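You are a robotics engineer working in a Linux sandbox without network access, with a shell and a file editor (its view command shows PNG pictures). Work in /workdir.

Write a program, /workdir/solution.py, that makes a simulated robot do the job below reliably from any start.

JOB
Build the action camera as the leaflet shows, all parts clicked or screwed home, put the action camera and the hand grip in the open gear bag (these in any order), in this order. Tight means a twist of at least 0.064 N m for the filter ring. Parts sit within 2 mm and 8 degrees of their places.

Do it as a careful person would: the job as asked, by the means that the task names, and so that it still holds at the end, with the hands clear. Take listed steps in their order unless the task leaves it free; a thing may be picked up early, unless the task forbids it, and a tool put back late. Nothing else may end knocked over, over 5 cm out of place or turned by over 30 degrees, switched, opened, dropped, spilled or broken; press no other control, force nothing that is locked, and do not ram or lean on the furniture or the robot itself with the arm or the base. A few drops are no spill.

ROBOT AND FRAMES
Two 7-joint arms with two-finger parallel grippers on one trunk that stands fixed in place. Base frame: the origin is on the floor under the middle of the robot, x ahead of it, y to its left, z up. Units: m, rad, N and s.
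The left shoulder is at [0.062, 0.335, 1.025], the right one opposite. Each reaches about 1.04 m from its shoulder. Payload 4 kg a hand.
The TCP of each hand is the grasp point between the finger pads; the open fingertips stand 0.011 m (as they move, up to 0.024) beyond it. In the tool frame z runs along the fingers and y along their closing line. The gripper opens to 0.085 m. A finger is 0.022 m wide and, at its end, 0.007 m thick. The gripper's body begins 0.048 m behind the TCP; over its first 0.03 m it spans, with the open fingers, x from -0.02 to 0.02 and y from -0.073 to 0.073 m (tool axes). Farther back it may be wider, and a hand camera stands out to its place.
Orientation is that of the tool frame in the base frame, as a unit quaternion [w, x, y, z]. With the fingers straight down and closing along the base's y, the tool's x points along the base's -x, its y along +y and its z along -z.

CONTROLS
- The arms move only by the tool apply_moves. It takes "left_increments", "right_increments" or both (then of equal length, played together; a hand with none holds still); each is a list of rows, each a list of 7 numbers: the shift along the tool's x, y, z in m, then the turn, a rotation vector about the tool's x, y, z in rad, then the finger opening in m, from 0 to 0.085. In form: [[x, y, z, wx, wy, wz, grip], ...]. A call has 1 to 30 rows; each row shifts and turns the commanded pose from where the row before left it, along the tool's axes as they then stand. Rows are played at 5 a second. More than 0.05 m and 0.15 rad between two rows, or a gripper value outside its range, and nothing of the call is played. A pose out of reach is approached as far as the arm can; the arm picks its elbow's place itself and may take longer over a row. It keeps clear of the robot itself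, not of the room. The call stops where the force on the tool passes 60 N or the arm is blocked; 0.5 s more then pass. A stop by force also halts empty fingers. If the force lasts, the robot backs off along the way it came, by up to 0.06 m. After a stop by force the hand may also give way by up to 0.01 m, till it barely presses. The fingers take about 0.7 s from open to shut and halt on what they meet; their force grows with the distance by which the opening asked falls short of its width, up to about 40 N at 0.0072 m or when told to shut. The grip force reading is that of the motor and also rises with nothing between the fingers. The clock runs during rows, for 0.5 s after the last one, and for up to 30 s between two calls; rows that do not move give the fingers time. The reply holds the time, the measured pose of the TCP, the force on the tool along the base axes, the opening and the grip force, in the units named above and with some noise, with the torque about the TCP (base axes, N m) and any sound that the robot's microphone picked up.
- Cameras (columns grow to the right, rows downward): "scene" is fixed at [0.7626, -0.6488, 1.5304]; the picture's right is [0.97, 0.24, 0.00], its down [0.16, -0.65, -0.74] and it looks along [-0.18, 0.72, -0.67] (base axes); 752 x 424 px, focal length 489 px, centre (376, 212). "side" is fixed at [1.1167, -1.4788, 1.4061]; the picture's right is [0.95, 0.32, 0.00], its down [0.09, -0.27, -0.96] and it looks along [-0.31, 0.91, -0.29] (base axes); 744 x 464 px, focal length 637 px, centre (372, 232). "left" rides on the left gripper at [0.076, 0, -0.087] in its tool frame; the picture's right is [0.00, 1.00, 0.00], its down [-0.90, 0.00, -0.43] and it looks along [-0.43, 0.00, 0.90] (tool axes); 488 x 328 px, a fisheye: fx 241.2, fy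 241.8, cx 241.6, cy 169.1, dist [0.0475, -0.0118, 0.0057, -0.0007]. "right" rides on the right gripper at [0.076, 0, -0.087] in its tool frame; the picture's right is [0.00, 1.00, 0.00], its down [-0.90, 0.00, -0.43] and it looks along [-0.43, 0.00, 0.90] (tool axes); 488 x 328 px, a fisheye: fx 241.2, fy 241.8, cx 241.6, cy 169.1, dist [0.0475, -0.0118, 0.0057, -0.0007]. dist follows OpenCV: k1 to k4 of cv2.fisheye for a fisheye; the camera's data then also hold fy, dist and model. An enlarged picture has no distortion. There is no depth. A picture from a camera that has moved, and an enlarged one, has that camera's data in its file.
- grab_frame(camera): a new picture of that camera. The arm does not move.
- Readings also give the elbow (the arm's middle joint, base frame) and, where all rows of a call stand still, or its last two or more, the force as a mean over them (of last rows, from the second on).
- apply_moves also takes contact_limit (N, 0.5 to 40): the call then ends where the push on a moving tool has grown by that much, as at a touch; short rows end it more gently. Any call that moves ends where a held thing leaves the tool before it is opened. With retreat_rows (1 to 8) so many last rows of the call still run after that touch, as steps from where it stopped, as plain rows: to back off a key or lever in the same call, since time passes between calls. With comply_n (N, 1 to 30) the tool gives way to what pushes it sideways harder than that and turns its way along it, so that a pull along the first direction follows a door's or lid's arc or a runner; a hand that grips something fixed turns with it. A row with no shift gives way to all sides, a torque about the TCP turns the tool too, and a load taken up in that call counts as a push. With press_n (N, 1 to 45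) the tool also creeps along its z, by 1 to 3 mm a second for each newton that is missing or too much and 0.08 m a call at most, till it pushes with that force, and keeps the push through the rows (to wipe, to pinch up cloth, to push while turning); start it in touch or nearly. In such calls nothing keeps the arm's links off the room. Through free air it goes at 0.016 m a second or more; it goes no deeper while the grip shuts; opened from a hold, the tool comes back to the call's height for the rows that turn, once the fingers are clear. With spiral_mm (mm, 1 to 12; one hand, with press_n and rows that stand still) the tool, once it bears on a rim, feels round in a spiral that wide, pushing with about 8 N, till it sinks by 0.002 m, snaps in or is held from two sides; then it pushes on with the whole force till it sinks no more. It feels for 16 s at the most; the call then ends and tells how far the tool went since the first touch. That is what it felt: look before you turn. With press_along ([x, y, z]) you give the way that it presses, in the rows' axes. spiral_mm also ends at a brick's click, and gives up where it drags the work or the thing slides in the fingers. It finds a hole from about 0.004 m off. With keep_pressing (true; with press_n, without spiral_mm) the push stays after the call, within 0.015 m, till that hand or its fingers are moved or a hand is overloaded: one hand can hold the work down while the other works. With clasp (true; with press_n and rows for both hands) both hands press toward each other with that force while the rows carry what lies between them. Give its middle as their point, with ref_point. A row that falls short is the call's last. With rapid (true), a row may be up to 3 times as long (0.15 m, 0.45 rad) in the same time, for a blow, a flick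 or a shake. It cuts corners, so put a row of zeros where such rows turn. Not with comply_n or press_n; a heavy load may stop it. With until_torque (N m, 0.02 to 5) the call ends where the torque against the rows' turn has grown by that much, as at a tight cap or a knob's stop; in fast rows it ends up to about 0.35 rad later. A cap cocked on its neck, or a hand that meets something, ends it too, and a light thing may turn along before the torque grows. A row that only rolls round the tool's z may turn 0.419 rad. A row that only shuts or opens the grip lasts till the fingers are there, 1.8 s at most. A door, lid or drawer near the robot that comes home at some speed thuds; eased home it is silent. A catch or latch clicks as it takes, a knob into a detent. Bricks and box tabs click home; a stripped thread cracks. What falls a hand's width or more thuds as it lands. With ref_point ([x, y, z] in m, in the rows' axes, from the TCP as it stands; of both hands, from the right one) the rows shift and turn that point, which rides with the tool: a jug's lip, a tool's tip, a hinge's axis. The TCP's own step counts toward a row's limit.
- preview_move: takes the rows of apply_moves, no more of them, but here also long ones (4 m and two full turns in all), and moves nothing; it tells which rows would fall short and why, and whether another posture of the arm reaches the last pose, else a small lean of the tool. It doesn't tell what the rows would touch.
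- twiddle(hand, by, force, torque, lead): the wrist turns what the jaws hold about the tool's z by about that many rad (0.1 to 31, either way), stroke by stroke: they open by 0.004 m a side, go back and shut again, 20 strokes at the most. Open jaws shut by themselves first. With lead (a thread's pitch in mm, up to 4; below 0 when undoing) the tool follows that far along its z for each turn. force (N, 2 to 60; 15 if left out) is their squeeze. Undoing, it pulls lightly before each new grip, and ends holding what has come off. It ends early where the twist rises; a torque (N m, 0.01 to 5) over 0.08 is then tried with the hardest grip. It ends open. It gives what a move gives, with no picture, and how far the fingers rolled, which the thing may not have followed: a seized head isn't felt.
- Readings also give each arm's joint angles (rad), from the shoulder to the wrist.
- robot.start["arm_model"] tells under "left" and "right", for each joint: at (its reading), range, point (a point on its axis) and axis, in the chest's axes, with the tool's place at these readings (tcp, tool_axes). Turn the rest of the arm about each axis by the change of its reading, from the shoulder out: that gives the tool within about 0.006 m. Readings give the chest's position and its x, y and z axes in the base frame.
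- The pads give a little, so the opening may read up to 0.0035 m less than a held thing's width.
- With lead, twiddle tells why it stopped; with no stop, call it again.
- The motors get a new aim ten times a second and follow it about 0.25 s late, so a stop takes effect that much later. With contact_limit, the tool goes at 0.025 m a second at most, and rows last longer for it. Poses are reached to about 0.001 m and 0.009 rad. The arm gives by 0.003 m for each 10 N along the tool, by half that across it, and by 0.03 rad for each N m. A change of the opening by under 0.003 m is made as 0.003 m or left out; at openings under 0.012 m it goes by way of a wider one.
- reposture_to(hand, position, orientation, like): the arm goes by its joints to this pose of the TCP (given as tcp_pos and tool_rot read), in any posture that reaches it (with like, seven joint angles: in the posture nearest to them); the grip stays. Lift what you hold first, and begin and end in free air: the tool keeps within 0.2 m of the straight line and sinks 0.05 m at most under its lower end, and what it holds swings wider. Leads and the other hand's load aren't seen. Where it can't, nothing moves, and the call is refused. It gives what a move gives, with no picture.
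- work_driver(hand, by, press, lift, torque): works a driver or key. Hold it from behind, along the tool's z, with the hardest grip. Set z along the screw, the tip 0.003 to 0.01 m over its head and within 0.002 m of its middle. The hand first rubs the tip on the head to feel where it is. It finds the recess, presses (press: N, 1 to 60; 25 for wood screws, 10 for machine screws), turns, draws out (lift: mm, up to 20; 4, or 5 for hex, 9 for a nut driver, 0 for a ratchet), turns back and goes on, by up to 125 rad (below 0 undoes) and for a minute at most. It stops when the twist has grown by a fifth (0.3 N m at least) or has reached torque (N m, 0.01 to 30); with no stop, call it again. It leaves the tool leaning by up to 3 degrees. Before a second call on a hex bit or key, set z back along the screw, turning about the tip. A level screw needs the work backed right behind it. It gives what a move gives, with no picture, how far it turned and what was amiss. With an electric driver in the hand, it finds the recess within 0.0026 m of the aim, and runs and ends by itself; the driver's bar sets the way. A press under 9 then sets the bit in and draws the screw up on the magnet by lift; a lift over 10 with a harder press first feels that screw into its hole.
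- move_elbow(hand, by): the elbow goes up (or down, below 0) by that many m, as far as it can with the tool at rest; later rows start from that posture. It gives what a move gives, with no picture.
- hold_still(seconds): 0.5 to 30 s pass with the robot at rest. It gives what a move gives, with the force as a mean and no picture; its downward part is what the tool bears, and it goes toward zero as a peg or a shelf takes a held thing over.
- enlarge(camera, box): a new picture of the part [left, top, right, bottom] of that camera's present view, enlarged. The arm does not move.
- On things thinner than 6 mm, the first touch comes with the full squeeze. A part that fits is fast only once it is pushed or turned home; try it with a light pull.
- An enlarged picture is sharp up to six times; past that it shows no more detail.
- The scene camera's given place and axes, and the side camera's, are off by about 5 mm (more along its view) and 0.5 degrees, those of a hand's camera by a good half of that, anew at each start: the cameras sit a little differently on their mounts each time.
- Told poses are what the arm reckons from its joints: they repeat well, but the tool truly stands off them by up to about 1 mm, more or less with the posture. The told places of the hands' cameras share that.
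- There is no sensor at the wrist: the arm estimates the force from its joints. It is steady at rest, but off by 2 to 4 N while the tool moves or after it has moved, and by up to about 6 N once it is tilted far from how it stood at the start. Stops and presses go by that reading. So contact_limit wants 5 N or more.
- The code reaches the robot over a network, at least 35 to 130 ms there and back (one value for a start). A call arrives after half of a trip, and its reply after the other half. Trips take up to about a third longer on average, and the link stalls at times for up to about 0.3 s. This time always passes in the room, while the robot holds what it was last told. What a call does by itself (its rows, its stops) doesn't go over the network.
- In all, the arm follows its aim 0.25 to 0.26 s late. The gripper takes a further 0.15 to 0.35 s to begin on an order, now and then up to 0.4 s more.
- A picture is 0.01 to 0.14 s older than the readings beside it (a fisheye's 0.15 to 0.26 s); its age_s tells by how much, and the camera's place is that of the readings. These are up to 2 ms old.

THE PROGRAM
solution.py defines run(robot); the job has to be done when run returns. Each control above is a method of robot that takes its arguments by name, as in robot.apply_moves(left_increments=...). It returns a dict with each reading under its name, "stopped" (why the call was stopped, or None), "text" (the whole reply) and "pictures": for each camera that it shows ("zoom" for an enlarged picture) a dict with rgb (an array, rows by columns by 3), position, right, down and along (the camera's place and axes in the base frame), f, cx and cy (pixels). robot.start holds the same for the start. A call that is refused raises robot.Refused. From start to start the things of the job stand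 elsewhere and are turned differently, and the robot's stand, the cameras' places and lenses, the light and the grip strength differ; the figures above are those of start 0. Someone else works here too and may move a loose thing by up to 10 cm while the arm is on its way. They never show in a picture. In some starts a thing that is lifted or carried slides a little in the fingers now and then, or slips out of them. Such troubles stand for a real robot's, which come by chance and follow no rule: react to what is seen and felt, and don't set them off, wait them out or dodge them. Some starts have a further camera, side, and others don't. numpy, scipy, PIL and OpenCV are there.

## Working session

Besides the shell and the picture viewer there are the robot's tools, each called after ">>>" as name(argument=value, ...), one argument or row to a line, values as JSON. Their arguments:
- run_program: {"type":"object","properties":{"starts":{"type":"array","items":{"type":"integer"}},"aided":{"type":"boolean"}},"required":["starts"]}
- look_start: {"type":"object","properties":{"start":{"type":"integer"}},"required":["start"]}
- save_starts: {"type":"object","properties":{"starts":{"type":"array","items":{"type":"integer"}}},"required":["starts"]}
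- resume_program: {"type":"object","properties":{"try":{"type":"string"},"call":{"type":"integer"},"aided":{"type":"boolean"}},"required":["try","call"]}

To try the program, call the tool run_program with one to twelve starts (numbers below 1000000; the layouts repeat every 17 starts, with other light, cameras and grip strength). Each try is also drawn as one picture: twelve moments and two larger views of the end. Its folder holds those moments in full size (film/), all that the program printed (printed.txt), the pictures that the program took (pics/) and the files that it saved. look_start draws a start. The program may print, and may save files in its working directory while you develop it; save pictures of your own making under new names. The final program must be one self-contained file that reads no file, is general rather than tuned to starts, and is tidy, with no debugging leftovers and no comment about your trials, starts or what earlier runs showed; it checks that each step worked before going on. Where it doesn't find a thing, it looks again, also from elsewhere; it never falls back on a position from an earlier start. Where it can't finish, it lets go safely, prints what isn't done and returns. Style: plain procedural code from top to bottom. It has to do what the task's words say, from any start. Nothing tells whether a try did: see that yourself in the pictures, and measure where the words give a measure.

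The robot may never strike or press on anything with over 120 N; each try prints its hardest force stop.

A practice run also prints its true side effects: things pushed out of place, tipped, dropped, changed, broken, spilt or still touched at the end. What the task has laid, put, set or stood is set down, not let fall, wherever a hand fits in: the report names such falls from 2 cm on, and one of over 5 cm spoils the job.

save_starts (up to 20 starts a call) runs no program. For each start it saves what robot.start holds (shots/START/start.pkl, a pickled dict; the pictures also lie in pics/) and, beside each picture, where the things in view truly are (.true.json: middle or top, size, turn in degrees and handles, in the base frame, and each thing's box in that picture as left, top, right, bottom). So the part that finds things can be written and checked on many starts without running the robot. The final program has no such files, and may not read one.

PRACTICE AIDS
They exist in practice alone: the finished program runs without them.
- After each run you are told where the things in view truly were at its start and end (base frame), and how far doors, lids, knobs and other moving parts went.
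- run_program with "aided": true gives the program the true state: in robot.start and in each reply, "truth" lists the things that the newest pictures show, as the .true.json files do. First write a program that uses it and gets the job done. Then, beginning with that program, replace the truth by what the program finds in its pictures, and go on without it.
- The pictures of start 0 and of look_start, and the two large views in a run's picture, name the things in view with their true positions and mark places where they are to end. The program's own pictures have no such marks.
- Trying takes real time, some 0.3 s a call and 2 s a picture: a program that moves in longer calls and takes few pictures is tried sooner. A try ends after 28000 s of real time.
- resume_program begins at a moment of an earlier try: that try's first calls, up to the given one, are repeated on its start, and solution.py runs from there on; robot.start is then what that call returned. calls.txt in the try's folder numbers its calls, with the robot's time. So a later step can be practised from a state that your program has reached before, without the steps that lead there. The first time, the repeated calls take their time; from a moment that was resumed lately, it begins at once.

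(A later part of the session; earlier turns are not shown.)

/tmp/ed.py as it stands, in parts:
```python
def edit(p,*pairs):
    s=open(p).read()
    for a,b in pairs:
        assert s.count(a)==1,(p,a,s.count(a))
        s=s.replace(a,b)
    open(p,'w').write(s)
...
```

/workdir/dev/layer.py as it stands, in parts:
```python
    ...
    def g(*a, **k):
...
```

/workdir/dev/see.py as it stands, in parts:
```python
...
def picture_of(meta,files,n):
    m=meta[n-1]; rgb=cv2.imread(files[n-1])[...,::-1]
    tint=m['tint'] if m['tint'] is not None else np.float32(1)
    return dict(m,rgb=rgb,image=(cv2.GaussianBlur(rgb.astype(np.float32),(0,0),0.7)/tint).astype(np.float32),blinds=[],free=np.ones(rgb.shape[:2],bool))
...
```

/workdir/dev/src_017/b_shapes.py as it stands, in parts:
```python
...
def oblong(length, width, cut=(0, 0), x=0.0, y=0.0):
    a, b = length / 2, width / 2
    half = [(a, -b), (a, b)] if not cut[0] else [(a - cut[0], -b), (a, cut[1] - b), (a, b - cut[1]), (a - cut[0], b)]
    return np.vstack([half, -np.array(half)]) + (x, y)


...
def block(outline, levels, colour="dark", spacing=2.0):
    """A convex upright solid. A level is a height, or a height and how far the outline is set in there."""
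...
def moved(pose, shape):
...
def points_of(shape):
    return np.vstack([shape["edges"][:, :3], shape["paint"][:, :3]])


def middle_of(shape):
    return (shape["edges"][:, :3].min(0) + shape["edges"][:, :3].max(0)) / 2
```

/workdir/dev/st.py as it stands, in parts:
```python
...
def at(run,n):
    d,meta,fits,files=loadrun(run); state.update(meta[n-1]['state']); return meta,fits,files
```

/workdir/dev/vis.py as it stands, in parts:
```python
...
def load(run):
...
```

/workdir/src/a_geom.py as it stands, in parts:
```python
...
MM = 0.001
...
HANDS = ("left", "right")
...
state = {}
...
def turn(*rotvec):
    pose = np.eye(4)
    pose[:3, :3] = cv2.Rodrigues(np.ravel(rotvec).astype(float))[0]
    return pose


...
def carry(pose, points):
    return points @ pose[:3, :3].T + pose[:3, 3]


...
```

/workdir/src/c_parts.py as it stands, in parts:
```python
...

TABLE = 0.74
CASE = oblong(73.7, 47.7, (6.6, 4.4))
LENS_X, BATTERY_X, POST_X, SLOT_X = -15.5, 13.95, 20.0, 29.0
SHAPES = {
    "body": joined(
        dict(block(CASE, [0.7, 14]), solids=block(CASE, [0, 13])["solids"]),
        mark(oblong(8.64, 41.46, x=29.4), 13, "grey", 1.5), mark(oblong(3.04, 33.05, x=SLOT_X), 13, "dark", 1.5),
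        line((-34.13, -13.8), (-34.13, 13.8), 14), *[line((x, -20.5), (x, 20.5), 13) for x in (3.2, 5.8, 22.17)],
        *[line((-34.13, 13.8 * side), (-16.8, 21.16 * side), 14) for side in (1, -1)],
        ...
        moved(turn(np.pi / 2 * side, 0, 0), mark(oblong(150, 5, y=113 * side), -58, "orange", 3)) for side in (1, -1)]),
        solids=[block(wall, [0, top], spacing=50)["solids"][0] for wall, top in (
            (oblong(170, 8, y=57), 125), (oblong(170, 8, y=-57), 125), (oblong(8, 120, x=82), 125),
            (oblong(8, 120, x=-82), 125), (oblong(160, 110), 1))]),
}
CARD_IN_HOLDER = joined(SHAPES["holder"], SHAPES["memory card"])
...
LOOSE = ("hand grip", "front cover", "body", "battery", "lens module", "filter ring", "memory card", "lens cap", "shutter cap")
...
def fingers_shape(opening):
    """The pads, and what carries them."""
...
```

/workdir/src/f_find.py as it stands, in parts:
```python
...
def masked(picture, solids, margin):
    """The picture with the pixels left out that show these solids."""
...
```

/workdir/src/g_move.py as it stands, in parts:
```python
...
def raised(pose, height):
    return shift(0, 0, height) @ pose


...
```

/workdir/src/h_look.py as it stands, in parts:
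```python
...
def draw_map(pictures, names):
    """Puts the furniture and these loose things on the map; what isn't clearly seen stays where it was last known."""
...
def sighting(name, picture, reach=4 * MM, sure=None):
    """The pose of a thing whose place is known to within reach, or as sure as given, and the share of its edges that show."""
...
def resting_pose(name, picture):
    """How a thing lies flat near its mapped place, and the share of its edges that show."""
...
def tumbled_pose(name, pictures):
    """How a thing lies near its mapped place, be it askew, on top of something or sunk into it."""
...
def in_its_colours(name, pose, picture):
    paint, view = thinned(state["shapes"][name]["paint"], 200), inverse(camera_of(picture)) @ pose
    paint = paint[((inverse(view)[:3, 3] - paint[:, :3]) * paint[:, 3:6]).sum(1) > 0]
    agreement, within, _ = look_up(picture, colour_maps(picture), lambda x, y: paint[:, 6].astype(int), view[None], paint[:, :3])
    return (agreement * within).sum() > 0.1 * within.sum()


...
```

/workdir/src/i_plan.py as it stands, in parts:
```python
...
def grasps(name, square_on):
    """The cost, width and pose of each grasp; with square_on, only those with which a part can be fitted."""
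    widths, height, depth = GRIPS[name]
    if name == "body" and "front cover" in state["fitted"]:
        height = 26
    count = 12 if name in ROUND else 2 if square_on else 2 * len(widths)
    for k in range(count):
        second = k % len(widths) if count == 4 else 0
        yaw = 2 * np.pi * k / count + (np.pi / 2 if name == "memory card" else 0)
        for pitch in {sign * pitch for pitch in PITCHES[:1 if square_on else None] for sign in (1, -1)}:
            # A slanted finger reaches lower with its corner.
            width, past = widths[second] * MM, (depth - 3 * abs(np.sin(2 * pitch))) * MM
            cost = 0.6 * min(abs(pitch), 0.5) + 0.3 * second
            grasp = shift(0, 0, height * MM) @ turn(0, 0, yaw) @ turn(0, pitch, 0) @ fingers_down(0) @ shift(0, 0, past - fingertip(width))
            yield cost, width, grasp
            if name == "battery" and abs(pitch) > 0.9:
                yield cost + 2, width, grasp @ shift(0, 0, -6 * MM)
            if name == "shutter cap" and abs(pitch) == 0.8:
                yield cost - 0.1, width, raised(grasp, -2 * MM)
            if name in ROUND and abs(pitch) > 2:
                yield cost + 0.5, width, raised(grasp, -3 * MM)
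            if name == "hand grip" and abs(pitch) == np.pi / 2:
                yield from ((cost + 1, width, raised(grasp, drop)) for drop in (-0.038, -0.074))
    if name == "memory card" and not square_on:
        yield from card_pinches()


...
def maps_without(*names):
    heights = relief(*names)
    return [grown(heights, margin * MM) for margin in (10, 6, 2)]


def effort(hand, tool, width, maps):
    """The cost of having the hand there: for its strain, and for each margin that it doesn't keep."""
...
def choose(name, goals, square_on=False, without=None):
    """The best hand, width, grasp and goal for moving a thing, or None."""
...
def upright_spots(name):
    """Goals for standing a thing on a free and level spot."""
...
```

```bash
cd /workdir/dev; cat layer.py build.sh st.py tumble.py see.py stats.py ed.py
```

```text
# ================================================================ development only
import resource, pickle, time, sys, traceback
np.set_printoptions(precision=2, suppress=True, linewidth=200)
DEV = dict(calls=0, pics=0, fits=[], meta=[], truth={}, depth=0)
LOGF = open('log.txt', 'w')
TRUE = {'body': 'action camera', 'battery': 'camera battery'}
def log(*a):
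    print(f"[{DEV['calls']}] {state['reading']['time']:.0f}s" + ' ' * DEV['depth'], *a, file=LOGF, flush=True)
def brief(v):
    if isinstance(v, np.ndarray) and v.shape == (4, 4):
        return f"<{v[0,3]*1e3:.1f},{v[1,3]*1e3:.1f},{v[2,3]*1e3:.1f} y{np.degrees(np.arctan2(v[1,0],v[0,0])):.1f} t{np.degrees(np.arccos(min(abs(v[2,2]),1))):.1f}>"
    if isinstance(v, dict): return f"pic{v.get('n')}"
    if isinstance(v, (list, tuple)): return '[' + ','.join(brief(x) for x in v[:4]) + ']'
    if isinstance(v, (float, np.floating)): return f"{v:.3f}"
    return getattr(v, '__name__', str(v))[:40]
_ask = ask
def ask(method, **arguments):
    DEV['calls'] += 1
    try: r = _ask(method, **arguments)
    except state['robot'].Refused as e:
        log('REFUSED', method, e); raise
    if 'left_tcp_pos' in r:
        j = np.array(reading('joint angles')); DEV.setdefault('joints', []).append((DEV['calls'], state['hand'], j, tcp()))
        if abs(j[4]) > 1.4 or j[5] < 0.3 or abs(j[6]) > 2.7 or method == 'reposture_to': log('JOINTS', method, state['hand'], j, np.array(posture(state['hand'], tcp())))
    for t in r.get('truth') or []:
        old = DEV['truth'].get(t['name']); DEV['truth'][t['name']] = t
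        if old and np.linalg.norm(np.subtract(old['centre'], t['centre'])) > 0.006 and t['name'] not in [TRUE.get(n, n) for n in (state['held'], *state['fitted'])]:
            log('TRUTH moved', t['name'], old['centre'], '->', t['centre'], t.get('yaw'), t.get('tilt'))
    extra = [l[:160] for l in r['text'].split('\n') if l and not l.startswith(('left_', 'right_', 'chest', 'time', 'right joints')) and 'as much as was asked' not in l and 'joints allow' not in l]
    if method != 'enlarge' and extra: log('TEXT', extra)
    if 'press_n' in arguments or 'contact_limit' in arguments:
        log('press %s' % arguments['press_n'] if 'press_n' in arguments else 'guard' + (' STOP' if r['stopped'] else ''), brief(tcp()), 'F', reading('ft_force'), 'Tz', reading('ft_torque')[2], 'w', reading('gripper_width'),
            'in body %s' % ((inverse(state['at']['body']) @ held_pose())[:3, 3] * 1e3) if state['held'] and 'body' in state['at'] else '')
    return r
_photograph = photograph
def photograph(*a):
    p = _photograph(*a); DEV['pics'] += 1; p['n'] = DEV['pics']
    DEV['meta'].append(dict({k: p[k] for k in ('n', 'hand', 'tool', 'f', 'centre')}, w=reading('gripper_width'), tint=state['tint'].get(p['hand']), truth=dict(DEV['truth']),
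        state={k: (dict(v) if isinstance(v, dict) else list(v) if isinstance(v, list) else v) for k, v in state.items() if k not in ('robot', 'reading')}))
    return p
_refine = refine
def refine(shape, pose, picture, doubt, others=()):
    out, share = _refine(shape, pose, picture, doubt, others)
    DEV['fits'].append(dict(n=picture['n'], by=sys._getframe(1).f_code.co_name, shape=shape, pose=out, start=pose, share=share, tool=picture['tool'], blinds=[*picture['blinds'], *others], mount=state['mount'][picture['hand']]))
    DEV.setdefault('shares', []).append(round(float(share), 2))
    return out, share
def traced(name):
    f = globals()[name]
    def g(*a, **k):
        big = name in ('fit', 'pack', 'survey', 'put_aside', 'insert', 'screw_home', 'set_down', 'recover', 'pick')
        if name in ('fit', 'pack'):
            pickle.dump(({k: v for k, v in state.items() if k not in ('robot', 'reading')}), open(f"state_{DEV['calls']}.pkl", 'wb'))
        if big: log('>', name, *[brief(x) for x in a]); DEV['depth'] += 1
        c0 = DEV['calls']; DEV['shares'] = []; t0 = time.process_time()
        before = state['grip'] if name == 'measure_grip' else state['at'].get(a[0]) if name == 'measure' else None
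        try: r = f(*a, **k)
        except Mishap as m:
            if big: log('MISHAP', m)
            raise
        finally: DEV['depth'] -= big
        note = ''
        if name == 'measure_grip':
            d = state['grip'] @ inverse(before); note = f"d={(state['grip']-before)[:3,3]*1e3} r={np.degrees(rotvec_of(d))}"
        if name == 'measure': note = brief(state['at'][a[0]]) + f" d={(state['at'][a[0]]-before)[:3,3]*1e3}"
        if name == 'locate':
            t = DEV['truth'].get(TRUE.get(a[0], a[0])); note = brief(state['at'][a[0]]) + (f" true {t['centre']} {t['yaw']} {t['tilt']}" if t else '')
        if name == 'locate_bag': note = brief(state['at']['bag']) + str(DEV['truth'].get('open gear bag', {}).get('centre'))
        if name == 'survey': note = ' '.join(f"{n}{brief(p)}" for n, p in state['at'].items())
        if name == 'calibrate':
            e = inverse(MOUNT) @ state['mount'][state['hand']]; note = f"{e[:3,3]*1e3} {np.degrees(rotvec_of(e))}"
        if name == 'settle':
            e = inverse(a[0]) @ tcp(); log('settle', (e[:3, 3] * 1e3).round(2), np.degrees(rotvec_of(e)).round(2), 'calls', DEV['calls'] - c0); return r
        if not big or name == 'survey': log(name, *[brief(x) for x in a[:1 if name == 'sits' else 2]], '=', brief(r) if r is not None else '', note, DEV['shares'] or '', f"{time.process_time()-t0:.1f}s")
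        return r
    g.__name__ = name; globals()[name] = g
for _n in ('fit', 'pack', 'survey', 'put_aside', 'insert', 'screw_home', 'set_down', 'recover', 'pick', 'locate', 'locate_bag', 'measure', 'measure_grip', 'gap_of', 'twist', 'hook_cover', 'body_turn', 'calibrate', 'find_part', 'find_furniture', 'settle'): traced(_n)
_pick, _follow, RND = pick, follow, np.random.default_rng()
def pick(name, *a):
    r = _pick(name, *a)
    if r and INJECT and DEV.get('slips', 0) < 3 and RND.random() < INJECT.get(name, INJECT['*']) * 0.3 ** DEV.get('slips ' + name, 0):
        DEV['slip'] = 1 if RND.random() < 0.85 else 2
    else: DEV['slip'] = 0
    return r
def follow(poses, **o):
    if state['held'] and DEV.get('slip') and not o and (len(poses) > 7 or (DEV['slip'] == 1 and sys._getframe(2).f_code.co_name == 'insert')):
        DEV['slip'] -= 1
        if not DEV['slip']:
            name = state['held']; k = int(RND.integers(1, max(len(poses) - 3, 2)))
            DEV['slips'] = DEV.get('slips', 0) + 1; DEV['slips ' + name] = DEV.get('slips ' + name, 0) + 1
            _follow(poses[:k])
            log('INJECT', name, k, len(poses), brief(held_pose())); print('INJECT', name, brief(held_pose()))
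            state['opening'] = opening_for(state['width']); play([aim()] * 3 + list(poses[k:k + 2]))
            state['opening'] = 0; play([aim()] * 4); check_hold()
            raise Mishap(f"the {name} has shifted in the fingers")
    return _follow(poses, **o)
_run = run
def run(robot):
    try:
        if RESUME:
            state.update(pickle.load(open(RESUME, 'rb')), robot=robot, reading=robot.start)
            robot.start['pictures'] = {h: dict(cx=241.6, cy=169.1, f=241.2, dist=[0.0475], rgb=np.zeros((328, 488, 3))) for h in HANDS}
            state.setdefault('felt', []); ask('hold_still', seconds=0.5)
            steps = [(fit, n) for n in SEATS if n not in state['fitted']] + [(pack, n) for n in ('body', 'hand grip') if n not in state['packed']]
            real = survey
            globals().update(survey=lambda: globals().update(survey=real))
            work(robot, steps[:STEPS])
        else: _run(robot)
    except Exception:
        print(traceback.format_exc()[-1500:])
    finally:
        pickle.dump((DEV['meta'], DEV['fits']), open('fits.pkl', 'wb')); pickle.dump(DEV.get('joints'), open('joints.pkl', 'wb')); print('calls', DEV['calls'], 'pics', DEV['pics'], 'time', state['reading']['time'], 'cpu %.0f' % time.process_time(), 'rss', resource.getrusage(resource.RUSAGE_SELF).ru_maxrss // 1024)
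cd /workdir
if [ "$1" = final ]; then cat src/[a-z]_*.py > solution.py; else cat src/[a-z]_*.py dev/layer.py > solution.py; echo "RESUME = '$1'" >> solution.py; echo "STEPS = ${STEPS:-None}" >> solution.py; echo "INJECT = ${INJECT:-None}" >> solution.py; fi
python3 -m py_compile solution.py && wc -l solution.py
import sys,glob,pickle,time
sys.path.insert(0,'/workdir/dev')
exec(open('/workdir/dev/see.py').read().split("if __name__")[0].replace('[a-f]_','[a-l]_'))
np.set_printoptions(precision=3,suppress=True,linewidth=200)
def at(run,n):
    d,meta,fits,files=loadrun(run); state.update(meta[n-1]['state']); return meta,fits,files
import sys,time
exec(open('/workdir/dev/see.py').read().split("if __name__")[0].replace('[a-f]_','[a-h]_'))
TRUE = {'body': 'action camera', 'battery': 'camera battery'}
np.set_printoptions(precision=1,suppress=True)
ims=[]
for spec in sys.argv[1:]:
    run,name,ns=spec.split(':'); ns=[int(n) for n in ns.split(',')]
    d,meta,fits,files=loadrun(run); m=meta[ns[0]-1]; state.update(m['state'])
    if name!='body': state['shapes'][name]=SHAPES[name]
    t=m['truth'][TRUE.get(name,name)]
    state['at'][name]=shift(np.array(t['centre'])+(0.008,-0.007,0)-middle_of(SHAPES[name]))
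    pics=[]
    for n in ns:
        p=picture_of(meta,files,n); p['blinds']=moved(p['tool'],fingers_shape(round(p['w'],4)))['solids']; pics.append(masked(p,p['blinds'],1.5*MM))
    t0=time.time(); pose=tumbled_pose(name,pics); state['at'][name]=pose
    S=[sighting(name,p,2*MM) for p in pics]
    print(spec,'err',(carry(pose,middle_of(SHAPES[name]))-t['centre'])*1e3,'tilt %.0f'%np.degrees(np.arccos(pose[2,2])),t['tilt'],[round(s[1],2) for s in S],'%.1fs'%(time.time()-t0))
    for p,s in zip(pics,S): ims.append(draw(p,[dict(shape=state['shapes'][name],pose=s[0],tool=p['tool'],mount=state['mount'][p['hand']],blinds=p['blinds'],by='',share=s[1])]))
mont(ims,'/tmp/v.png',6,(270,270))
# usage: see.py run out cols size n[:by] ...   overlays the last fit of each kind on picture n
import sys,pickle,glob,cv2,numpy as np
sys.path.insert(0,'/workdir/dev')
from mont import mont
for _f in sorted(glob.glob('/workdir/src/[a-f]_*.py')): exec(compile(open(_f).read(),_f,'exec'))
def loadrun(run):
    d=glob.glob(f'/workdir/runs/{run}*')[0]
    meta,fits=pickle.load(open(d+'/fits.pkl','rb'))
    files=sorted(glob.glob(d+'/pics/*_zoom.png'),key=lambda f:int(f.split('/')[-1].split('_')[0]))
    return d,meta,fits,files
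def picture_of(meta,files,n):
    m=meta[n-1]; rgb=cv2.imread(files[n-1])[...,::-1]
    tint=m['tint'] if m['tint'] is not None else np.float32(1)
    return dict(m,rgb=rgb,image=(cv2.GaussianBlur(rgb.astype(np.float32),(0,0),0.7)/tint).astype(np.float32),blinds=[],free=np.ones(rgb.shape[:2],bool))
def draw(pic,fits,s=2,gamma=0.6):
    im=np.ascontiguousarray((255*(pic['rgb']/255.)**gamma).astype('uint8')[...,::-1]); im=cv2.resize(im,None,fx=s,fy=s,interpolation=cv2.INTER_CUBIC)
    for f in fits:
        cam=f['tool']@f['mount']; view=inverse(cam)@f['pose']; e=visible_edges(f['shape'],inverse(view)[:3,3])
        e=e[~hidden(carry(f['pose'],e[:,:3]),cam[:3,3],f['blinds'],0.0005)]
        u=pixels(pic,carry(view,e[:,:3])); k=inside(pic,u,0); e=e[k]; u=u[k]
        if not len(u): continue
        n=unit(pixels(pic,carry(view,e[:,:3]+MM*e[:,3:6]))-u)[:,::-1]*(1,-1)
        o,t=edge_offsets(pic,u,n,1.0)
        for q,tt in zip(u,t): cv2.circle(im,tuple(int(v) for v in np.round(((q+.5)*s-.5)*16)),20,(0,255,0) if tt>0.4 else (0,0,255),-1,cv2.LINE_AA,4)
    cv2.putText(im,f"{pic['n']} "+' '.join(f"{f['by']} {f['share']:.2f}" for f in fits),(5,22),0,0.7,(0,255,255),2)
    return im
if __name__=='__main__':
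    d,meta,fits,files=loadrun(sys.argv[1]); ims=[]
    for a in sys.argv[4:]:
        n=int(a.rstrip('-')); best={}
        for f in fits:
            if f['n']==n and not a.endswith('-') and (f['by'] not in best or f['share']>best[f['by']]['share']): best[f['by']]=f
        ims.append(draw(picture_of(meta,files,n),list(best.values())))
    mont(ims,'/tmp/v.png',int(sys.argv[2]),(int(sys.argv[3]),)*2)
import sys,glob,re,collections
for d in sorted(glob.glob(f'/workdir/runs/{sys.argv[1]}_*'), key=lambda d:int(d.split('start')[1])):
    L=open(d+'/log.txt').read().split('\n')
    tries=collections.OrderedDict(); cur=None; aside=[]; mish=[]; low=[]
    for l in L:
        m=re.search(r'> insert (\w+ ?\w*)',l)
        if m: cur=m.group(1).strip(); tries[cur]=tries.get(cur,-1)
        if re.search(r'> (fit|pack|screw_home|recover)',l): cur=None
        if cur and 'measure_grip' in l: tries[cur]+=1
        m=re.search(r'> put_aside ([a-z ]+)',l)
        if m: aside.append(m.group(1).strip().split()[-1])
        m=re.search(r'^\[(\d+)\].*MISHAP (.*)',l)
        if m and (not mish or mish[-1][1]!=m.group(2)): mish.append((m.group(1),m.group(2)))
    s=int(d.split('start')[1])
    print(s,f'L{s%17}',' '.join(f"{k.split()[-1][:4]}{v}" for k,v in tries.items() if v!=1),'| aside',','.join(aside),'|',mish[:3], 'reach' if any('out of reach' in l for l in L) else '', open(d+'/printed.txt').read().strip().split('\n')[-2][:30])
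def edit(p,*pairs):
    s=open(p).read()
    for a,b in pairs:
        assert s.count(a)==1,(p,a,s.count(a))
        s=s.replace(a,b)
    open(p,'w').write(s)
def cut(p,a,b,new=''):
    s=open(p).read(); i=s.index(a); j=s.index(b,i) if b else len(s)
    open(p,'w').write(s[:i]+new+s[j:])
```

```bash
cd /workdir; cut -c1-230 runs/021_start71/log.txt | grep -v "settle\|guard" | head -90; ls runs/021_start71/pics | head -50
```

```text
[1] 146s > recover
[1] 146s > fit memory card
[3] 151s  locate body =  <652.5,-73.6,749.1 y-70.9 t0.0> true [0.651, -0.074, 0.756] -71.0 0 [0.92] 0.9s
[5] 155s  locate memory card =  <631.9,-83.3,749.0 y19.1 t0.0> true [0.643, -0.059, 0.754] -164.0 90 [0.87] 0.7s
[5] 155s  > put_aside body [memory card]
[7] 158s   locate body =  <652.3,-73.6,749.6 y-70.9 t0.0> true [0.651, -0.074, 0.756] -71.0 0 [0.94] 0.8s
[7] 158s   > pick body right 0.074 <-0.0,-1.8,18.9 y90.0 t8.6>
[12] 175s    measure body pic4 = True <652.4,-73.8,749.2 y-71.0 t0.1> d=[ 0.16 -0.22 -0.34] [0.8] 0.2s
[17] 182s    TRUTH moved memory card [0.643, -0.059, 0.754] -> [0.643, -0.059, 0.77] 76.0 90
[17] 182s   > set_down <514.0,22.0,749.0 y-90.0 t0.0>
[18] 185s    TRUTH moved memory card [0.643, -0.059, 0.77] -> [0.51, 0.04, 0.766] -10.0 90
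[19] 185s    measure_grip pic5 = True d=[-1.25  0.03  3.38] r=[0.01 1.63 0.01] [0.42, 0.81] 0.2s
[21] 187s    TRUTH moved memory card [0.51, 0.039, 0.766] -> [0.511, 0.039, 0.754] 180.0 90
[25] 191s    measure body pic6 = True <515.2,22.3,747.9 y-90.2 t0.1> d=[ 0.45  1.05 -1.32] [0.86] 0.3s
[34] 217s  find_part memory card [pic10] = [<515.9,49.7,762.0 y-85.1 t90.0>,0.319]   0.4s
[43] 244s  find_part memory card [pic14] = [<512.9,52.4,762.0 y-86.1 t90.0>,0.381]   0.5s
[43] 244s  MISHAP the memory card isn't where it was seen
[43] 244s > recover
[43] 244s > survey
[52] 264s  find_furniture board [pic15,pic16,pic17,pic18] = [<642.7,-70.7,740.0 y134.3 t0.0>,1.281]   2.0s
[52] 264s  find_furniture leaflet [pic15,pic16,pic17,pic18] = [<877.7,33.6,740.0 y-47.6 t0.0>,0.478]   2.7s
[52] 264s  find_furniture bag [pic15,pic16,pic17,pic18] = [<692.6,315.9,740.0 y134.7 t0.0>,0.363]   1.4s
[52] 264s  find_part hand grip [pic15,pic16,pic17,pic18] = [<425.6,126.9,740.0 y23.5 t0.0>,0.339]   1.0s
[52] 264s  find_part front cover [pic15,pic16,pic17,pic18] = [<735.7,-127.2,749.0 y19.2 t0.0>,0.683]   0.9s
[52] 264s  find_part body [pic15,pic16,pic17,pic18] = [<516.4,22.6,749.0 y-89.4 t0.0>,1.315]   0.9s
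[52] 264s  find_part battery [pic15,pic16,pic17,pic18] = [<468.2,65.5,749.0 y126.6 t0.0>,0.897]   0.6s
[52] 264s  find_part lens module [pic15,pic16,pic17,pic18] = [<585.8,-0.9,749.0 y12.4 t0.0>,1.029]   0.8s
[52] 264s  find_part filter ring [pic15,pic16,pic17,pic18] = [<665.8,-167.5,749.0 y9.2 t0.0>,0.970]   0.5s
[52] 264s  find_part memory card [pic15,pic16,pic17,pic18] = [<540.2,27.7,749.0 y-1.1 t0.0>,0.221]   0.6s
[52] 264s  find_part lens cap [pic15,pic16,pic17,pic18] = [<730.3,-233.7,749.0 y-6.2 t0.0>,0.899]   0.4s
[52] 264s  find_part shutter cap [pic15,pic16,pic17,pic18] = [<570.4,-94.2,749.0 y-9.8 t0.0>,1.058]   0.3s
[52] 264s survey =  board<642.7,-70.7,740.0 y134.3 t0.0> leaflet<877.7,33.6,740.0 y-47.6 t0.0> bag<692.6,315.9,740.0 y134.7 t0.0> hand grip<425.6,126.9,740.0 y23.5 t0.0> front cover<735.7,-127.2,749.0 y19.2 t0.0> battery<468.2,65.
[52] 264s > fit memory card
[54] 281s  locate body =  <515.5,22.6,749.5 y-90.1 t0.0> true [0.514, 0.022, 0.756] -90.0 0 [0.94] 0.7s
[60] 291s  locate memory card =  <537.2,7.8,746.3 y179.9 t13.0> true [0.511, 0.04, 0.754] 175.0 90 [0.38, 0.86, 0.7, 0.47] 3.8s
[60] 291s  > put_aside memory card [memory card]
[68] 312s   find_part memory card [pic26] = [<512.9,50.6,763.6 y-86.5 t90.0>,0.405]   0.4s
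[77] 337s   find_part memory card [pic30] = [<513.3,50.6,763.6 y-86.0 t90.0>,0.390]   0.3s
[77] 337s   MISHAP the memory card isn't where it was seen
[77] 337s  MISHAP the memory card isn't where it was seen
[77] 337s > recover
[77] 337s > survey
[86] 356s  find_furniture board [pic31,pic32,pic33,pic34] = [<643.1,-71.1,740.0 y134.3 t0.0>,1.303]   2.4s
[86] 356s  find_furniture leaflet [pic31,pic32,pic33,pic34] = [<877.5,33.5,740.0 y-47.7 t0.0>,0.489]   3.4s
[86] 356s  find_furniture bag [pic31,pic32,pic33,pic34] = [<692.9,315.9,740.0 y134.6 t0.0>,0.375]   2.0s
[86] 356s  find_part hand grip [pic31,pic32,pic33,pic34] = [<425.4,126.6,740.0 y27.8 t0.0>,0.333]   1.4s
[86] 356s  find_part front cover [pic31,pic32,pic33,pic34] = [<735.5,-127.1,749.0 y19.3 t0.0>,0.684]   1.2s
[86] 356s  find_part body [pic31,pic32,pic33,pic34] = [<516.4,22.5,749.5 y-89.8 t0.0>,1.356]   1.2s
[86] 356s  find_part battery [pic31,pic32,pic33,pic34] = [<468.3,65.6,749.0 y126.0 t0.0>,0.938]   0.7s
[86] 356s  find_part lens module [pic31,pic32,pic33,pic34] = [<585.9,-0.9,749.0 y12.7 t0.0>,1.041]   1.0s
[86] 356s  find_part filter ring [pic31,pic32,pic33,pic34] = [<665.5,-167.3,749.0 y-5.5 t0.0>,1.014]   0.6s
[86] 356s  find_part memory card [pic31,pic32,pic33,pic34] = [<540.3,26.2,749.0 y-1.1 t0.0>,0.187]   0.8s
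[86] 356s  find_part lens cap [pic31,pic32,pic33,pic34] = [<730.1,-233.7,749.0 y-5.7 t0.0>,0.887]   0.5s
[86] 356s  find_part shutter cap [pic31,pic32,pic33,pic34] = [<570.5,-94.2,749.0 y-22.6 t0.0>,1.131]   0.4s
[86] 356s survey =  board<643.1,-71.1,740.0 y134.3 t0.0> leaflet<877.5,33.5,740.0 y-47.7 t0.0> bag<692.9,315.9,740.0 y134.6 t0.0> hand grip<425.4,126.6,740.0 y27.8 t0.0> front cover<735.5,-127.1,749.0 y19.3 t0.0> battery<468.3,65.
[86] 356s > fit memory card
[88] 377s  locate body =  <515.8,22.5,748.9 y-90.1 t0.1> true [0.514, 0.022, 0.756] -90.0 0 [0.87] 0.8s
[96] 396s  find_part memory card [pic39] = [<513.2,52.2,763.0 y-83.8 t90.0>,0.323]   0.4s
[105] 423s  find_part memory card [pic43] = [<512.7,52.6,763.0 y-85.4 t90.0>,0.378]   0.4s
[105] 423s  MISHAP the memory card isn't where it was seen
[105] 423s > recover
[105] 423s > survey
[114] 443s  find_furniture board [pic44,pic45,pic46,pic47] = [<642.6,-71.1,740.0 y134.2 t0.0>,1.283]   2.5s
[114] 443s  find_furniture leaflet [pic44,pic45,pic46,pic47] = [<877.2,33.7,740.0 y-47.6 t0.0>,0.486]   4.1s
[114] 443s  find_furniture bag [pic44,pic45,pic46,pic47] = [<693.0,315.4,740.0 y134.6 t0.0>,0.377]   2.1s
[114] 443s  find_part hand grip [pic44,pic45,pic46,pic47] = [<425.0,127.2,740.0 y22.8 t0.0>,0.325]   1.3s
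[114] 443s  find_part front cover [pic44,pic45,pic46,pic47] = [<735.2,-127.3,749.0 y19.9 t0.0>,0.656]   1.2s
[114] 443s  find_part body [pic44,pic45,pic46,pic47] = [<516.3,23.3,748.9 y-90.0 t0.1>,1.379]   1.2s
[114] 443s  find_part battery [pic44,pic45,pic46,pic47] = [<468.0,65.6,749.0 y125.8 t0.0>,0.951]   0.7s
[114] 443s  find_part lens module [pic44,pic45,pic46,pic47] = [<585.7,-0.5,749.0 y12.6 t0.0>,1.051]   1.0s
[114] 443s  find_part filter ring [pic44,pic45,pic46,pic47] = [<665.5,-167.3,749.0 y-5.5 t0.0>,0.987]   0.6s
[114] 443s  find_part memory card [pic44,pic45,pic46,pic47] = [<540.1,30.4,749.0 y1.4 t0.0>,0.201]   0.8s
[114] 443s  find_part lens cap [pic44,pic45,pic46,pic47] = [<730.0,-233.8,749.0 y-3.2 t0.0>,0.887]   0.5s
[114] 443s  find_part shutter cap [pic44,pic45,pic46,pic47] = [<569.8,-94.2,749.0 y-22.8 t0.0>,1.067]   0.3s
[114] 443s survey =  board<642.6,-71.1,740.0 y134.2 t0.0> leaflet<877.2,33.7,740.0 y-47.6 t0.0> bag<693.0,315.4,740.0 y134.6 t0.0> hand grip<425.0,127.2,740.0 y22.8 t0.0> front cover<735.2,-127.3,749.0 y19.9 t0.0> battery<468.0,65
[114] 443s > fit memory card
[116] 464s  locate body =  <515.7,22.8,749.2 y-90.1 t0.0> true [0.514, 0.022, 0.756] -90.0 0 [0.94] 0.7s
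[124] 484s  find_part memory card [pic52] = [<513.9,50.4,763.3 y-86.1 t90.0>,0.387]   0.4s
[133] 509s  find_part memory card [pic56] = [<513.1,50.8,763.3 y-85.0 t90.0>,0.399]   0.4s
[133] 509s  MISHAP the memory card isn't where it was seen
[133] 509s > recover
[133] 509s > survey
[142] 528s  find_furniture board [pic57,pic58,pic59,pic60] = [<643.1,-71.4,740.0 y134.4 t0.0>,1.310]   2.4s
[142] 528s  find_furniture leaflet [pic57,pic58,pic59,pic60] = [<877.8,33.3,740.0 y-47.5 t0.0>,0.477]   3.4s
[142] 528s  find_furniture bag [pic57,pic58,pic59,pic60] = [<692.8,315.4,740.0 y134.8 t0.0>,0.368]   2.0s
[142] 528s  find_part hand grip [pic57,pic58,pic59,pic60] = [<425.6,127.0,740.0 y-8.3 t0.0>,0.350]   1.4s
[142] 528s  find_part front cover [pic57,pic58,pic59,pic60] = [<736.1,-127.2,749.0 y19.4 t0.0>,0.666]   1.3s
[142] 528s  find_part body [pic57,pic58,pic59,pic60] = [<516.4,22.8,749.2 y-89.0 t0.0>,1.346]   1.3s
[142] 528s  find_part battery [pic57,pic58,pic59,pic60] = [<468.2,65.8,749.0 y126.3 t0.0>,0.902]   0.8s
[142] 528s  find_part lens module [pic57,pic58,pic59,pic60] = [<585.7,-1.0,749.0 y12.5 t0.0>,1.027]   1.1s
082_zoom.json
082_zoom.png
086_zoom.json
086_zoom.png
088_zoom.json
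088_zoom.png
090_zoom.json
090_zoom.png
097_zoom.json
097_zoom.png
105_zoom.json
105_zoom.png
111_zoom.json
111_zoom.png
114_zoom.json
114_zoom.png
116_zoom.json
116_zoom.png
120_zoom.json
120_zoom.png
122_zoom.json
122_zoom.png
125_zoom.json
125_zoom.png
127_zoom.json
127_zoom.png
131_zoom.json
131_zoom.png
133_zoom.json
133_zoom.png
136_zoom.json
136_zoom.png
138_zoom.json
138_zoom.png
141_zoom.json
141_zoom.png
144_zoom.json
144_zoom.png
147_zoom.json
147_zoom.png
149_zoom.json
149_zoom.png
151_zoom.json
151_zoom.png
153_zoom.json
153_zoom.png
156_zoom.json
156_zoom.png
158_zoom.json
158_zoom.png
```

```bash
cd /workdir; cat > /tmp/e.py <<'EOF'
exec(open('/workdir/dev/ed.py').read())
edit('/workdir/src/c_parts.py',
('''        dict(block(CASE, [0.7, 14]), solids=block(CASE, [0, 13])["solids"]),
''','''        dict(block(CASE, [0.7, 14]), solids=walls(13, oblong(33.7, 47.7, (6.6, 4.4), x=20), oblong(2.7, 39, x=-35.5),
                                                  oblong(60.5, 2.7, y=22.5), oblong(60.5, 2.7, y=-22.5))),
'''),
('''        solids=[block(wall, [0, top], spacing=50)["solids"][0] for wall, top in (
            (oblong(170, 8, y=57), 125), (oblong(170, 8, y=-57), 125), (oblong(8, 120, x=82), 125),
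            (oblong(8, 120, x=-82), 125), (oblong(160, 110), 1))]),
''','''        solids=walls(125, oblong(170, 8, y=57), oblong(170, 8, y=-57), oblong(8, 120, x=82), oblong(8, 120, x=-82))
        + walls(1, oblong(160, 110))),
'''),
('''TABLE = 0.74
''','''def walls(height, *outlines):
    return [block(outline, [0, height], spacing=50)["solids"][0] for outline in outlines]


TABLE = 0.74
'''))
edit('/workdir/dev/see.py',("    return d,meta,fits,files","    return d,meta,fits,files[len(files)-len(meta):]"))
EOF
python3 /tmp/e.py; ls runs/021_start71/pics/*zoom.png | wc -l; python3 - <<'EOF'
import pickle
m,f=pickle.load(open('/workdir/runs/021_start71/fits.pkl','rb')); print(len(m))
EOF
ls runs/021_start71/pics | sort -n | head -8
cat > dev/bay1.py <<'EOF'
exec(open('/workdir/dev/st.py').read())
meta,fits,files=at('021_start71',15)
def pic(n):
    p=picture_of(meta,files,n); p['blinds']=moved(p['tool'],fingers_shape(round(p['w'],4)))['solids']; return masked(p,p['blinds'],1.5*MM)
def show(p): return carry(p,middle_of(SHAPES['memory card'])), np.degrees(np.arccos(p[2,2]))
_fp=find_part
def find_part(n,p):
    r=_fp(n,p); print('  ',n,r[0][:3,3],round(r[1],2)); return r
for n0 in (15,31,44):
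    state.update(meta[n0-1]['state']); state['shapes']['body']=SHAPES['body']
    draw_map([pic(n) for n in range(n0,n0+4)],LOOSE); print(show(state['at']['memory card']))
for n0 in (11,23,27,36):
    state.update(meta[n0-1]['state']); state['shapes']['body']=SHAPES['body']
    ps=[pic(n) for n in range(n0,n0+3)]
    pose,share=resting_pose('memory card',ps[0]); print(n0,'known',show(state['at']['memory card']),'rest',show(pose),share)
    state['at']['memory card']=tumbled_pose('memory card',ps); print(show(state['at']['memory card']),[ (show(s[0]),round(s[1],2),in_its_colours('memory card',s[0],p)) for p in ps for s in [sighting('memory card',p,2*MM)]])
EOF
cd dev; python3 bay1.py
```

```text
75
74
082_zoom.json
082_zoom.png
086_zoom.json
086_zoom.png
088_zoom.json
088_zoom.png
090_zoom.json
090_zoom.png
   hand grip [0.426 0.127 0.74 ] 0.33
   front cover [ 0.736 -0.127  0.749] 0.68
   body [0.516 0.023 0.749] 1.31
   battery [0.468 0.065 0.749] 0.9
   lens module [ 0.586 -0.001  0.749] 1.03
   filter ring [ 0.666 -0.168  0.749] 0.97
   memory card [0.513 0.053 0.75 ] 0.54
   lens cap [ 0.73  -0.234  0.749] 0.9
   shutter cap [ 0.57  -0.094  0.749] 1.06
(array([0.514, 0.041, 0.75 ]), np.float64(90.0))
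   hand grip [0.426 0.127 0.74 ] 0.34
   front cover [ 0.735 -0.127  0.749] 0.68
   body [0.516 0.022 0.75 ] 1.36
   battery [0.468 0.066 0.749] 0.94
   lens module [ 0.586 -0.001  0.749] 1.04
   filter ring [ 0.666 -0.167  0.749] 1.0
   memory card [0.513 0.053 0.75 ] 0.57
   lens cap [ 0.73  -0.234  0.749] 0.89
   shutter cap [ 0.571 -0.094  0.749] 1.13
(array([0.514, 0.041, 0.75 ]), np.float64(90.0))
   hand grip [0.425 0.127 0.74 ] 0.33
   front cover [ 0.735 -0.127  0.749] 0.66
   body [0.516 0.023 0.749] 1.38
   battery [0.468 0.066 0.749] 0.95
   lens module [ 0.586 -0.001  0.749] 1.05
   filter ring [ 0.665 -0.167  0.749] 1.0
   memory card [0.513 0.054 0.75 ] 0.59
   lens cap [ 0.73  -0.234  0.749] 0.89
   shutter cap [ 0.57  -0.094  0.749] 1.07
(array([0.514, 0.042, 0.75 ]), np.float64(90.0))
11 known (array([0.517, 0.038, 0.762]), np.float64(90.0)) rest (array([0.512, 0.039, 0.75 ]), np.float64(90.01124666703741)) 0.7437182191657263
(array([0.513, 0.04 , 0.753]), np.float64(89.0970489622563)) [((array([0.512, 0.039, 0.75 ]), np.float64(90.01850043946551)), np.float64(0.72), np.True_), ((array([0.514, 0.039, 0.751]), np.float64(90.00905381252898)), np.float64(0.9), np.True_), ((array([0.513, 0.039, 0.753]), np.float64(89.82114812736185)), np.float64(0.75), np.True_)]
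23 known (array([0.54 , 0.009, 0.758]), np.float64(13.03675113849734)) rest (array([ 0.518, -0.005,  0.765]), np.float64(89.99992892504932)) 0.48557916807442203
(array([ 0.519, -0.003,  0.761]), np.float64(15.407613612922944)) [((array([ 0.516, -0.003,  0.761]), np.float64(15.189797805362918)), np.float64(0.57), np.False_), ((array([ 0.522, -0.   ,  0.762]), np.float64(15.777623753758562)), np.float64(0.22), np.False_), ((array([ 0.516, -0.003,  0.762]), np.float64(15.680907558656218)), np.float64(0.88), np.False_)]
27 known (array([0.514, 0.039, 0.764]), np.float64(90.0)) rest (array([0.512, 0.04 , 0.75 ]), np.float64(90.00706000873441)) 0.7221976591992223
(array([0.513, 0.04 , 0.754]), np.float64(89.01285597264062)) [((array([0.512, 0.04 , 0.752]), np.float64(86.60663874669478)), np.float64(0.82), np.True_), ((array([0.514, 0.04 , 0.751]), np.float64(89.71847162787658)), np.float64(0.94), np.True_), ((array([0.512, 0.04 , 0.754]), np.float64(91.67574820968947)), np.float64(0.83), np.True_)]
36 known (array([0.54 , 0.026, 0.761]), np.float64(8.537736462515939e-07)) rest (array([0.54 , 0.011, 0.761]), np.float64(0.03150238789988369)) 0.479543308103512
(array([0.514, 0.04 , 0.754]), np.float64(89.70633633384408)) [((array([0.512, 0.039, 0.751]), np.float64(90.20966879550942)), np.float64(0.66), np.True_), ((array([0.512, 0.038, 0.755]), np.float64(88.17821077313931)), np.float64(0.84), np.True_), ((array([0.51 , 0.04 , 0.751]), np.float64(90.5976249337102)), np.float64(0.7), np.True_)]
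```

```bash
cd /workdir; STEPS=1 sh dev/build.sh /workdir/runs/020_start71/state_64.pkl; python3 - <<'EOF'
import re
s=open('/workdir/dev/layer.py').read()
if "state['shapes']['body'] = SHAPES['body']" not in s:
    s=s.replace("state.setdefault('felt', []);","state.setdefault('felt', [])\n            if not state['fitted']: state['shapes']['body'] = SHAPES['body']\n           ")
    open('/workdir/dev/layer.py','w').write(s)
EOF
STEPS=1 sh dev/build.sh /workdir/runs/020_start71/state_64.pkl; grep -n "felt" -A3 dev/layer.py
```

```text
1829 solution.py
1831 solution.py
104:            state.setdefault('felt', [])
105-            if not state['fitted']: state['shapes']['body'] = SHAPES['body']
106-            ask('hold_still', seconds=0.5)
107-            steps = [(fit, n) for n in SEATS if n not in state['fitted']] + [(pack, n) for n in ('body', 'hand grip') if n not in state['packed']]
```

>>> resume_program(
  try="020_start71",
  call=64,
  aided=true,
)

```text
start 71: the program ran to its end; ended at 664 s after 183 calls; force stops 0; side effects: none; picture: runs/022_start71/film.png
truly, at the start (base frame, m): action camera middle [0.651, -0.074, 0.756], turned -71.0 degrees; memory card middle [0.58, 0.053, 0.761], turned -46.0 degrees; camera battery middle [0.465, 0.065, 0.761], turned 126.0 degrees; lens module middle [0.584, -0.001, 0.767], turned 13.0 degrees; front cover middle [0.732, -0.127, 0.76], turned 19.0 degrees; filter ring middle [0.663, -0.167, 0.754], turned -46.0 degrees; lens cap middle [0.727, -0.233, 0.754], turned -46.0 degrees; shutter cap middle [0.568, -0.093, 0.753], turned 102.0 degrees; open gear bag middle [0.69, 0.315, 0.794]; hand grip middle [0.423, 0.126, 0.789], turned 1.0 degrees; small work board middle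 [0.639, -0.071, 0.749], turned -46.0 degrees
truly, at the end (base frame, m): action camera middle [0.513, 0.022, 0.756], turned -90.0 degrees; memory card middle [0.51, 0.039, 0.754], turned 169.0 degrees; camera battery middle [0.465, 0.065, 0.761], turned 126.0 degrees; lens module middle [0.584, -0.001, 0.767], turned 13.0 degrees; front cover middle [0.732, -0.127, 0.76], turned 19.0 degrees; filter ring middle [0.663, -0.167, 0.754], turned -46.0 degrees; lens cap middle [0.727, -0.233, 0.754], turned -46.0 degrees; shutter cap middle [0.568, -0.093, 0.753], turned 102.0 degrees; open gear bag middle [0.69, 0.315, 0.794]; hand grip middle [0.423, 0.126, 0.789], turned 1.0 degrees; cabin door lever middle [0.644, 0.66, 1.021], turned to -0.0 degrees (shut 0.0, open 40.0)
truly, parts that move: cabin door lever turns from 0 (shut) to 40 (open) degrees: -0 at the start, -0 to -0 on the way, -0 at the end
memory card: the memory card had fallen into the body
memory card: the memory card had fallen into the body
memory card: the memory card had fallen into the body
memory card: the memory card had fallen into the body
memory card: the memory card had fallen into the body
memory card: the memory card had fallen into the body
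not done: fit the memory card
calls 183 pics 71 time 663.6 cpu 182 rss 273
```

```bash
cd /workdir; cut -c1-230 runs/022_start71/log.txt | grep -v "settle\|guard\|find_" | head -60
```

```text
[1] 146s > recover
[1] 146s > fit memory card
[3] 151s  locate body =  <652.7,-73.3,749.2 y-70.9 t0.0> true [0.651, -0.074, 0.756] -71.0 0 [0.92] 1.1s
[5] 155s  locate memory card =  <631.8,-83.3,749.0 y19.0 t0.0> true [0.643, -0.059, 0.754] -164.0 90 [0.84] 0.7s
[5] 155s  > put_aside body [memory card]
[7] 158s   locate body =  <652.3,-73.2,749.5 y-71.0 t0.0> true [0.651, -0.074, 0.756] -71.0 0 [0.94] 1.0s
[7] 158s   > pick body right 0.074 <-0.0,-1.8,18.9 y90.0 t8.6>
[12] 175s    measure body pic4 = True <652.1,-73.7,749.1 y-71.0 t0.1> d=[-0.14 -0.58 -0.37] [0.78] 0.4s
[18] 182s    TRUTH moved memory card [0.643, -0.059, 0.754] -> [0.642, -0.058, 0.77] 42.0 90
[18] 182s   > set_down <514.0,22.0,749.0 y-90.0 t0.0>
[19] 186s    TRUTH moved memory card [0.642, -0.058, 0.77] -> [0.509, 0.039, 0.77] -145.0 90
[20] 186s    measure_grip pic5 = True d=[-0.24  0.04 -0.4 ] r=[-0.01  0.16 -0.  ] [0.79, 0.79] 0.3s
[23] 189s    TRUTH moved memory card [0.511, 0.039, 0.765] -> [0.511, 0.039, 0.754] -156.0 90
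[28] 194s    measure body pic6 = True <515.4,22.0,748.8 y-90.2 t0.1> d=[ 1.33  0.39 -0.67] [0.85] 0.4s
[45] 242s  locate memory card =  <510.6,51.0,753.3 y-88.9 t89.8> true [0.51, 0.039, 0.754] 169.0 90 [0.74, 0.66, 0.73, 0.8] 10.7s
[45] 242s  > put_aside memory card [memory card]
[51] 256s   locate memory card =  <510.5,51.0,753.8 y-86.7 t89.8> true [0.51, 0.039, 0.754] 169.0 90 [0.75, 0.65, 0.68, 0.81] 4.8s
[51] 256s   MISHAP the memory card had fallen into the body
[51] 256s  MISHAP the memory card had fallen into the body
[51] 256s > recover
[53] 264s > survey
[62] 283s survey =  board<642.7,-71.0,740.0 y134.3 t0.0> leaflet<877.6,33.7,740.0 y-47.7 t0.0> bag<692.7,315.8,740.0 y134.8 t0.0> hand grip<425.7,127.4,740.0 y26.1 t0.0> front cover<735.8,-127.2,749.0 y19.7 t0.0> battery<468.2,65.
[62] 283s > fit memory card
[64] 306s  locate body =  <515.2,22.1,749.1 y-90.1 t0.1> true [0.513, 0.022, 0.756] -90.0 0 [0.86] 1.0s
[70] 316s  locate memory card =  <510.4,50.6,750.3 y-21.0 t90.0> true [0.51, 0.039, 0.754] 169.0 90 [0.75, 0.74, 0.68, 0.7] 5.1s
[70] 316s  > put_aside memory card [memory card]
[76] 330s   locate memory card =  <510.5,50.3,753.3 y93.5 t89.8> true [0.51, 0.039, 0.754] 169.0 90 [0.74, 0.74, 0.7, 0.77] 4.9s
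[76] 330s   MISHAP the memory card had fallen into the body
[76] 330s  MISHAP the memory card had fallen into the body
[76] 330s > recover
[78] 340s > survey
[87] 360s survey =  board<642.8,-70.9,740.0 y134.3 t0.0> leaflet<877.4,33.5,740.0 y-47.5 t0.0> bag<693.0,315.2,740.0 y134.7 t0.0> hand grip<424.9,126.6,740.0 y28.2 t0.0> front cover<735.4,-126.9,749.0 y19.4 t0.0> battery<467.6,65.
[87] 360s > fit memory card
[89] 382s  locate body =  <515.0,22.1,749.0 y-90.2 t0.0> true [0.513, 0.022, 0.756] -90.0 0 [0.93] 1.0s
[95] 392s  locate memory card =  <508.7,51.2,750.8 y-163.8 t89.6> true [0.51, 0.039, 0.754] 169.0 90 [0.72, 0.82, 0.82, 0.76] 4.8s
[95] 392s  > put_aside memory card [memory card]
[101] 408s   locate memory card =  <510.3,51.0,753.5 y93.4 t89.8> true [0.51, 0.039, 0.754] 169.0 90 [0.73, 0.66, 0.67, 0.78] 4.1s
[101] 408s   MISHAP the memory card had fallen into the body
[101] 408s  MISHAP the memory card had fallen into the body
[101] 408s > recover
[103] 415s > survey
[112] 434s survey =  board<642.9,-71.0,740.0 y134.3 t0.0> leaflet<877.5,33.6,740.0 y-47.6 t0.0> bag<692.5,315.6,740.0 y134.9 t0.0> hand grip<425.5,127.5,740.0 y27.1 t0.0> front cover<735.9,-127.1,749.0 y19.5 t0.0> battery<468.1,65
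[112] 434s > fit memory card
[114] 454s  locate body =  <514.8,22.1,748.8 y-90.1 t0.1> true [0.513, 0.022, 0.756] -90.0 0 [0.86] 0.6s
[120] 463s  locate memory card =  <510.3,49.6,752.3 y-66.5 t89.8> true [0.51, 0.039, 0.754] 169.0 90 [0.73, 0.66, 0.66, 0.69] 4.6s
[120] 463s  > put_aside memory card [memory card]
[126] 477s   locate memory card =  <510.0,49.5,751.7 y107.7 t89.9> true [0.51, 0.039, 0.754] 169.0 90 [0.73, 0.7, 0.68, 0.72] 4.9s
[126] 477s   MISHAP the memory card had fallen into the body
[126] 477s  MISHAP the memory card had fallen into the body
[126] 477s > recover
[128] 486s > survey
[137] 506s survey =  board<643.1,-71.2,740.0 y134.4 t0.0> leaflet<877.6,33.6,740.0 y-47.7 t0.0> bag<693.0,315.1,740.0 y134.9 t0.0> hand grip<425.4,127.0,740.0 y27.7 t0.0> front cover<735.8,-127.3,749.0 y19.4 t0.0> battery<468.4,65
[137] 506s > fit memory card
[139] 527s  locate body =  <515.0,22.1,749.4 y-90.2 t0.0> true [0.513, 0.022, 0.756] -90.0 0 [0.92] 0.9s
[145] 537s  locate memory card =  <510.2,51.8,755.3 y93.3 t87.5> true [0.51, 0.039, 0.754] 169.0 90 [0.71, 0.69, 0.73, 0.88] 5.5s
[145] 537s  > put_aside memory card [memory card]
[153] 563s   locate memory card =  <511.2,50.2,753.6 y-69.6 t88.4> true [0.51, 0.039, 0.754] 169.0 90 [0.73, 0.82, 0.82, 0.93] 4.8s
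[153] 563s   MISHAP the memory card had fallen into the body
[153] 563s  MISHAP the memory card had fallen into the body
[153] 563s > recover
```

```bash
cd /workdir/dev; cat > bay2.py <<'EOF'
exec(open('/workdir/dev/st.py').read())
meta,fits,files=at('022_start71',18)
state['reading']={'time':0}
name='memory card'; print(state['at'].keys())
del state['at'][name]
maps=maps_without('body')
for hand in HANDS:
    print(hand,[(round(w*1e3),round(float(np.arccos(-g[2,2])),2),round(e,1)) for c,w,g in grasps('body',False) for e in [effort(hand,state['at']['body']@g,w,maps)] if e<np.inf and -g[2,2]<0.8])
for ang in (2,1.9,1.8,1.6):
  tips = [turn(spin) for spin in ((ang, 0, 0), (-ang, 0, 0), (0, ang, 0), (0, -ang, 0))]
  tips = [raised(tip, height - carry(tip, points_of(SHAPES["body"]))[:, 2].min()) for tip in tips for height in (0.008, 0.02)]
  t0=time.time(); c=choose("body", [(cost + 40 * tip[2, 3], spot @ tip) for cost, spot in upright_spots("body") for tip in tips]); print(ang,c and (c[0],c[1],np.arccos(-c[2][2,2])),time.time()-t0)
EOF
python3 bay2.py
```

```text
dict_keys(['board', 'leaflet', 'bag', 'hand grip', 'front cover', 'battery', 'lens module', 'filter ring', 'lens cap', 'shutter cap', 'holder', 'body'])Traceback (most recent call last):
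  File "/workdir/dev/bay2.py", line 5, in <module>
    del state['at'][name]
        ~~~~~~~~~~~^^^^^^
KeyError: 'memory card'
```

```bash
cd /workdir/dev; sed -i "s/^del state\['at'\]\[name\]/state['at'].pop(name,0)/" bay2.py; python3 bay2.py
```

```text
dict_keys(['board', 'leaflet', 'bag', 'hand grip', 'front cover', 'battery', 'lens module', 'filter ring', 'lens cap', 'shutter cap', 'holder', 'body'])
left []
right []
2 None 3.0677289962768555
1.9 None 3.061018943786621
1.8 None 3.1206188201904297
1.6 ('left', 0.0738, np.float64(0.6)) 3.0781447887420654
```

```bash
cd /workdir; cat > /tmp/e.py <<'EOF'
exec(open('/workdir/dev/ed.py').read())
edit('/workdir/src/i_plan.py',
('''            if name == "battery" and abs(pitch) > 0.9:
''','''            if name == "body" and abs(pitch) in (0.8, 1.0):
                yield cost + 0.3, width, raised(grasp, 3.5 * MM)
            if name == "battery" and abs(pitch) > 0.9:
'''))
EOF
python3 /tmp/e.py; cd dev; python3 bay2.py
```

```text
dict_keys(['board', 'leaflet', 'bag', 'hand grip', 'front cover', 'battery', 'lens module', 'filter ring', 'lens cap', 'shutter cap', 'holder', 'body'])
left []
right []
2 None 2.06376051902771
1.9 None 2.0246758460998535
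1.8 None 2.126729726791382
1.6 ('left', 0.0738, np.float64(0.6)) 2.418684720993042
```

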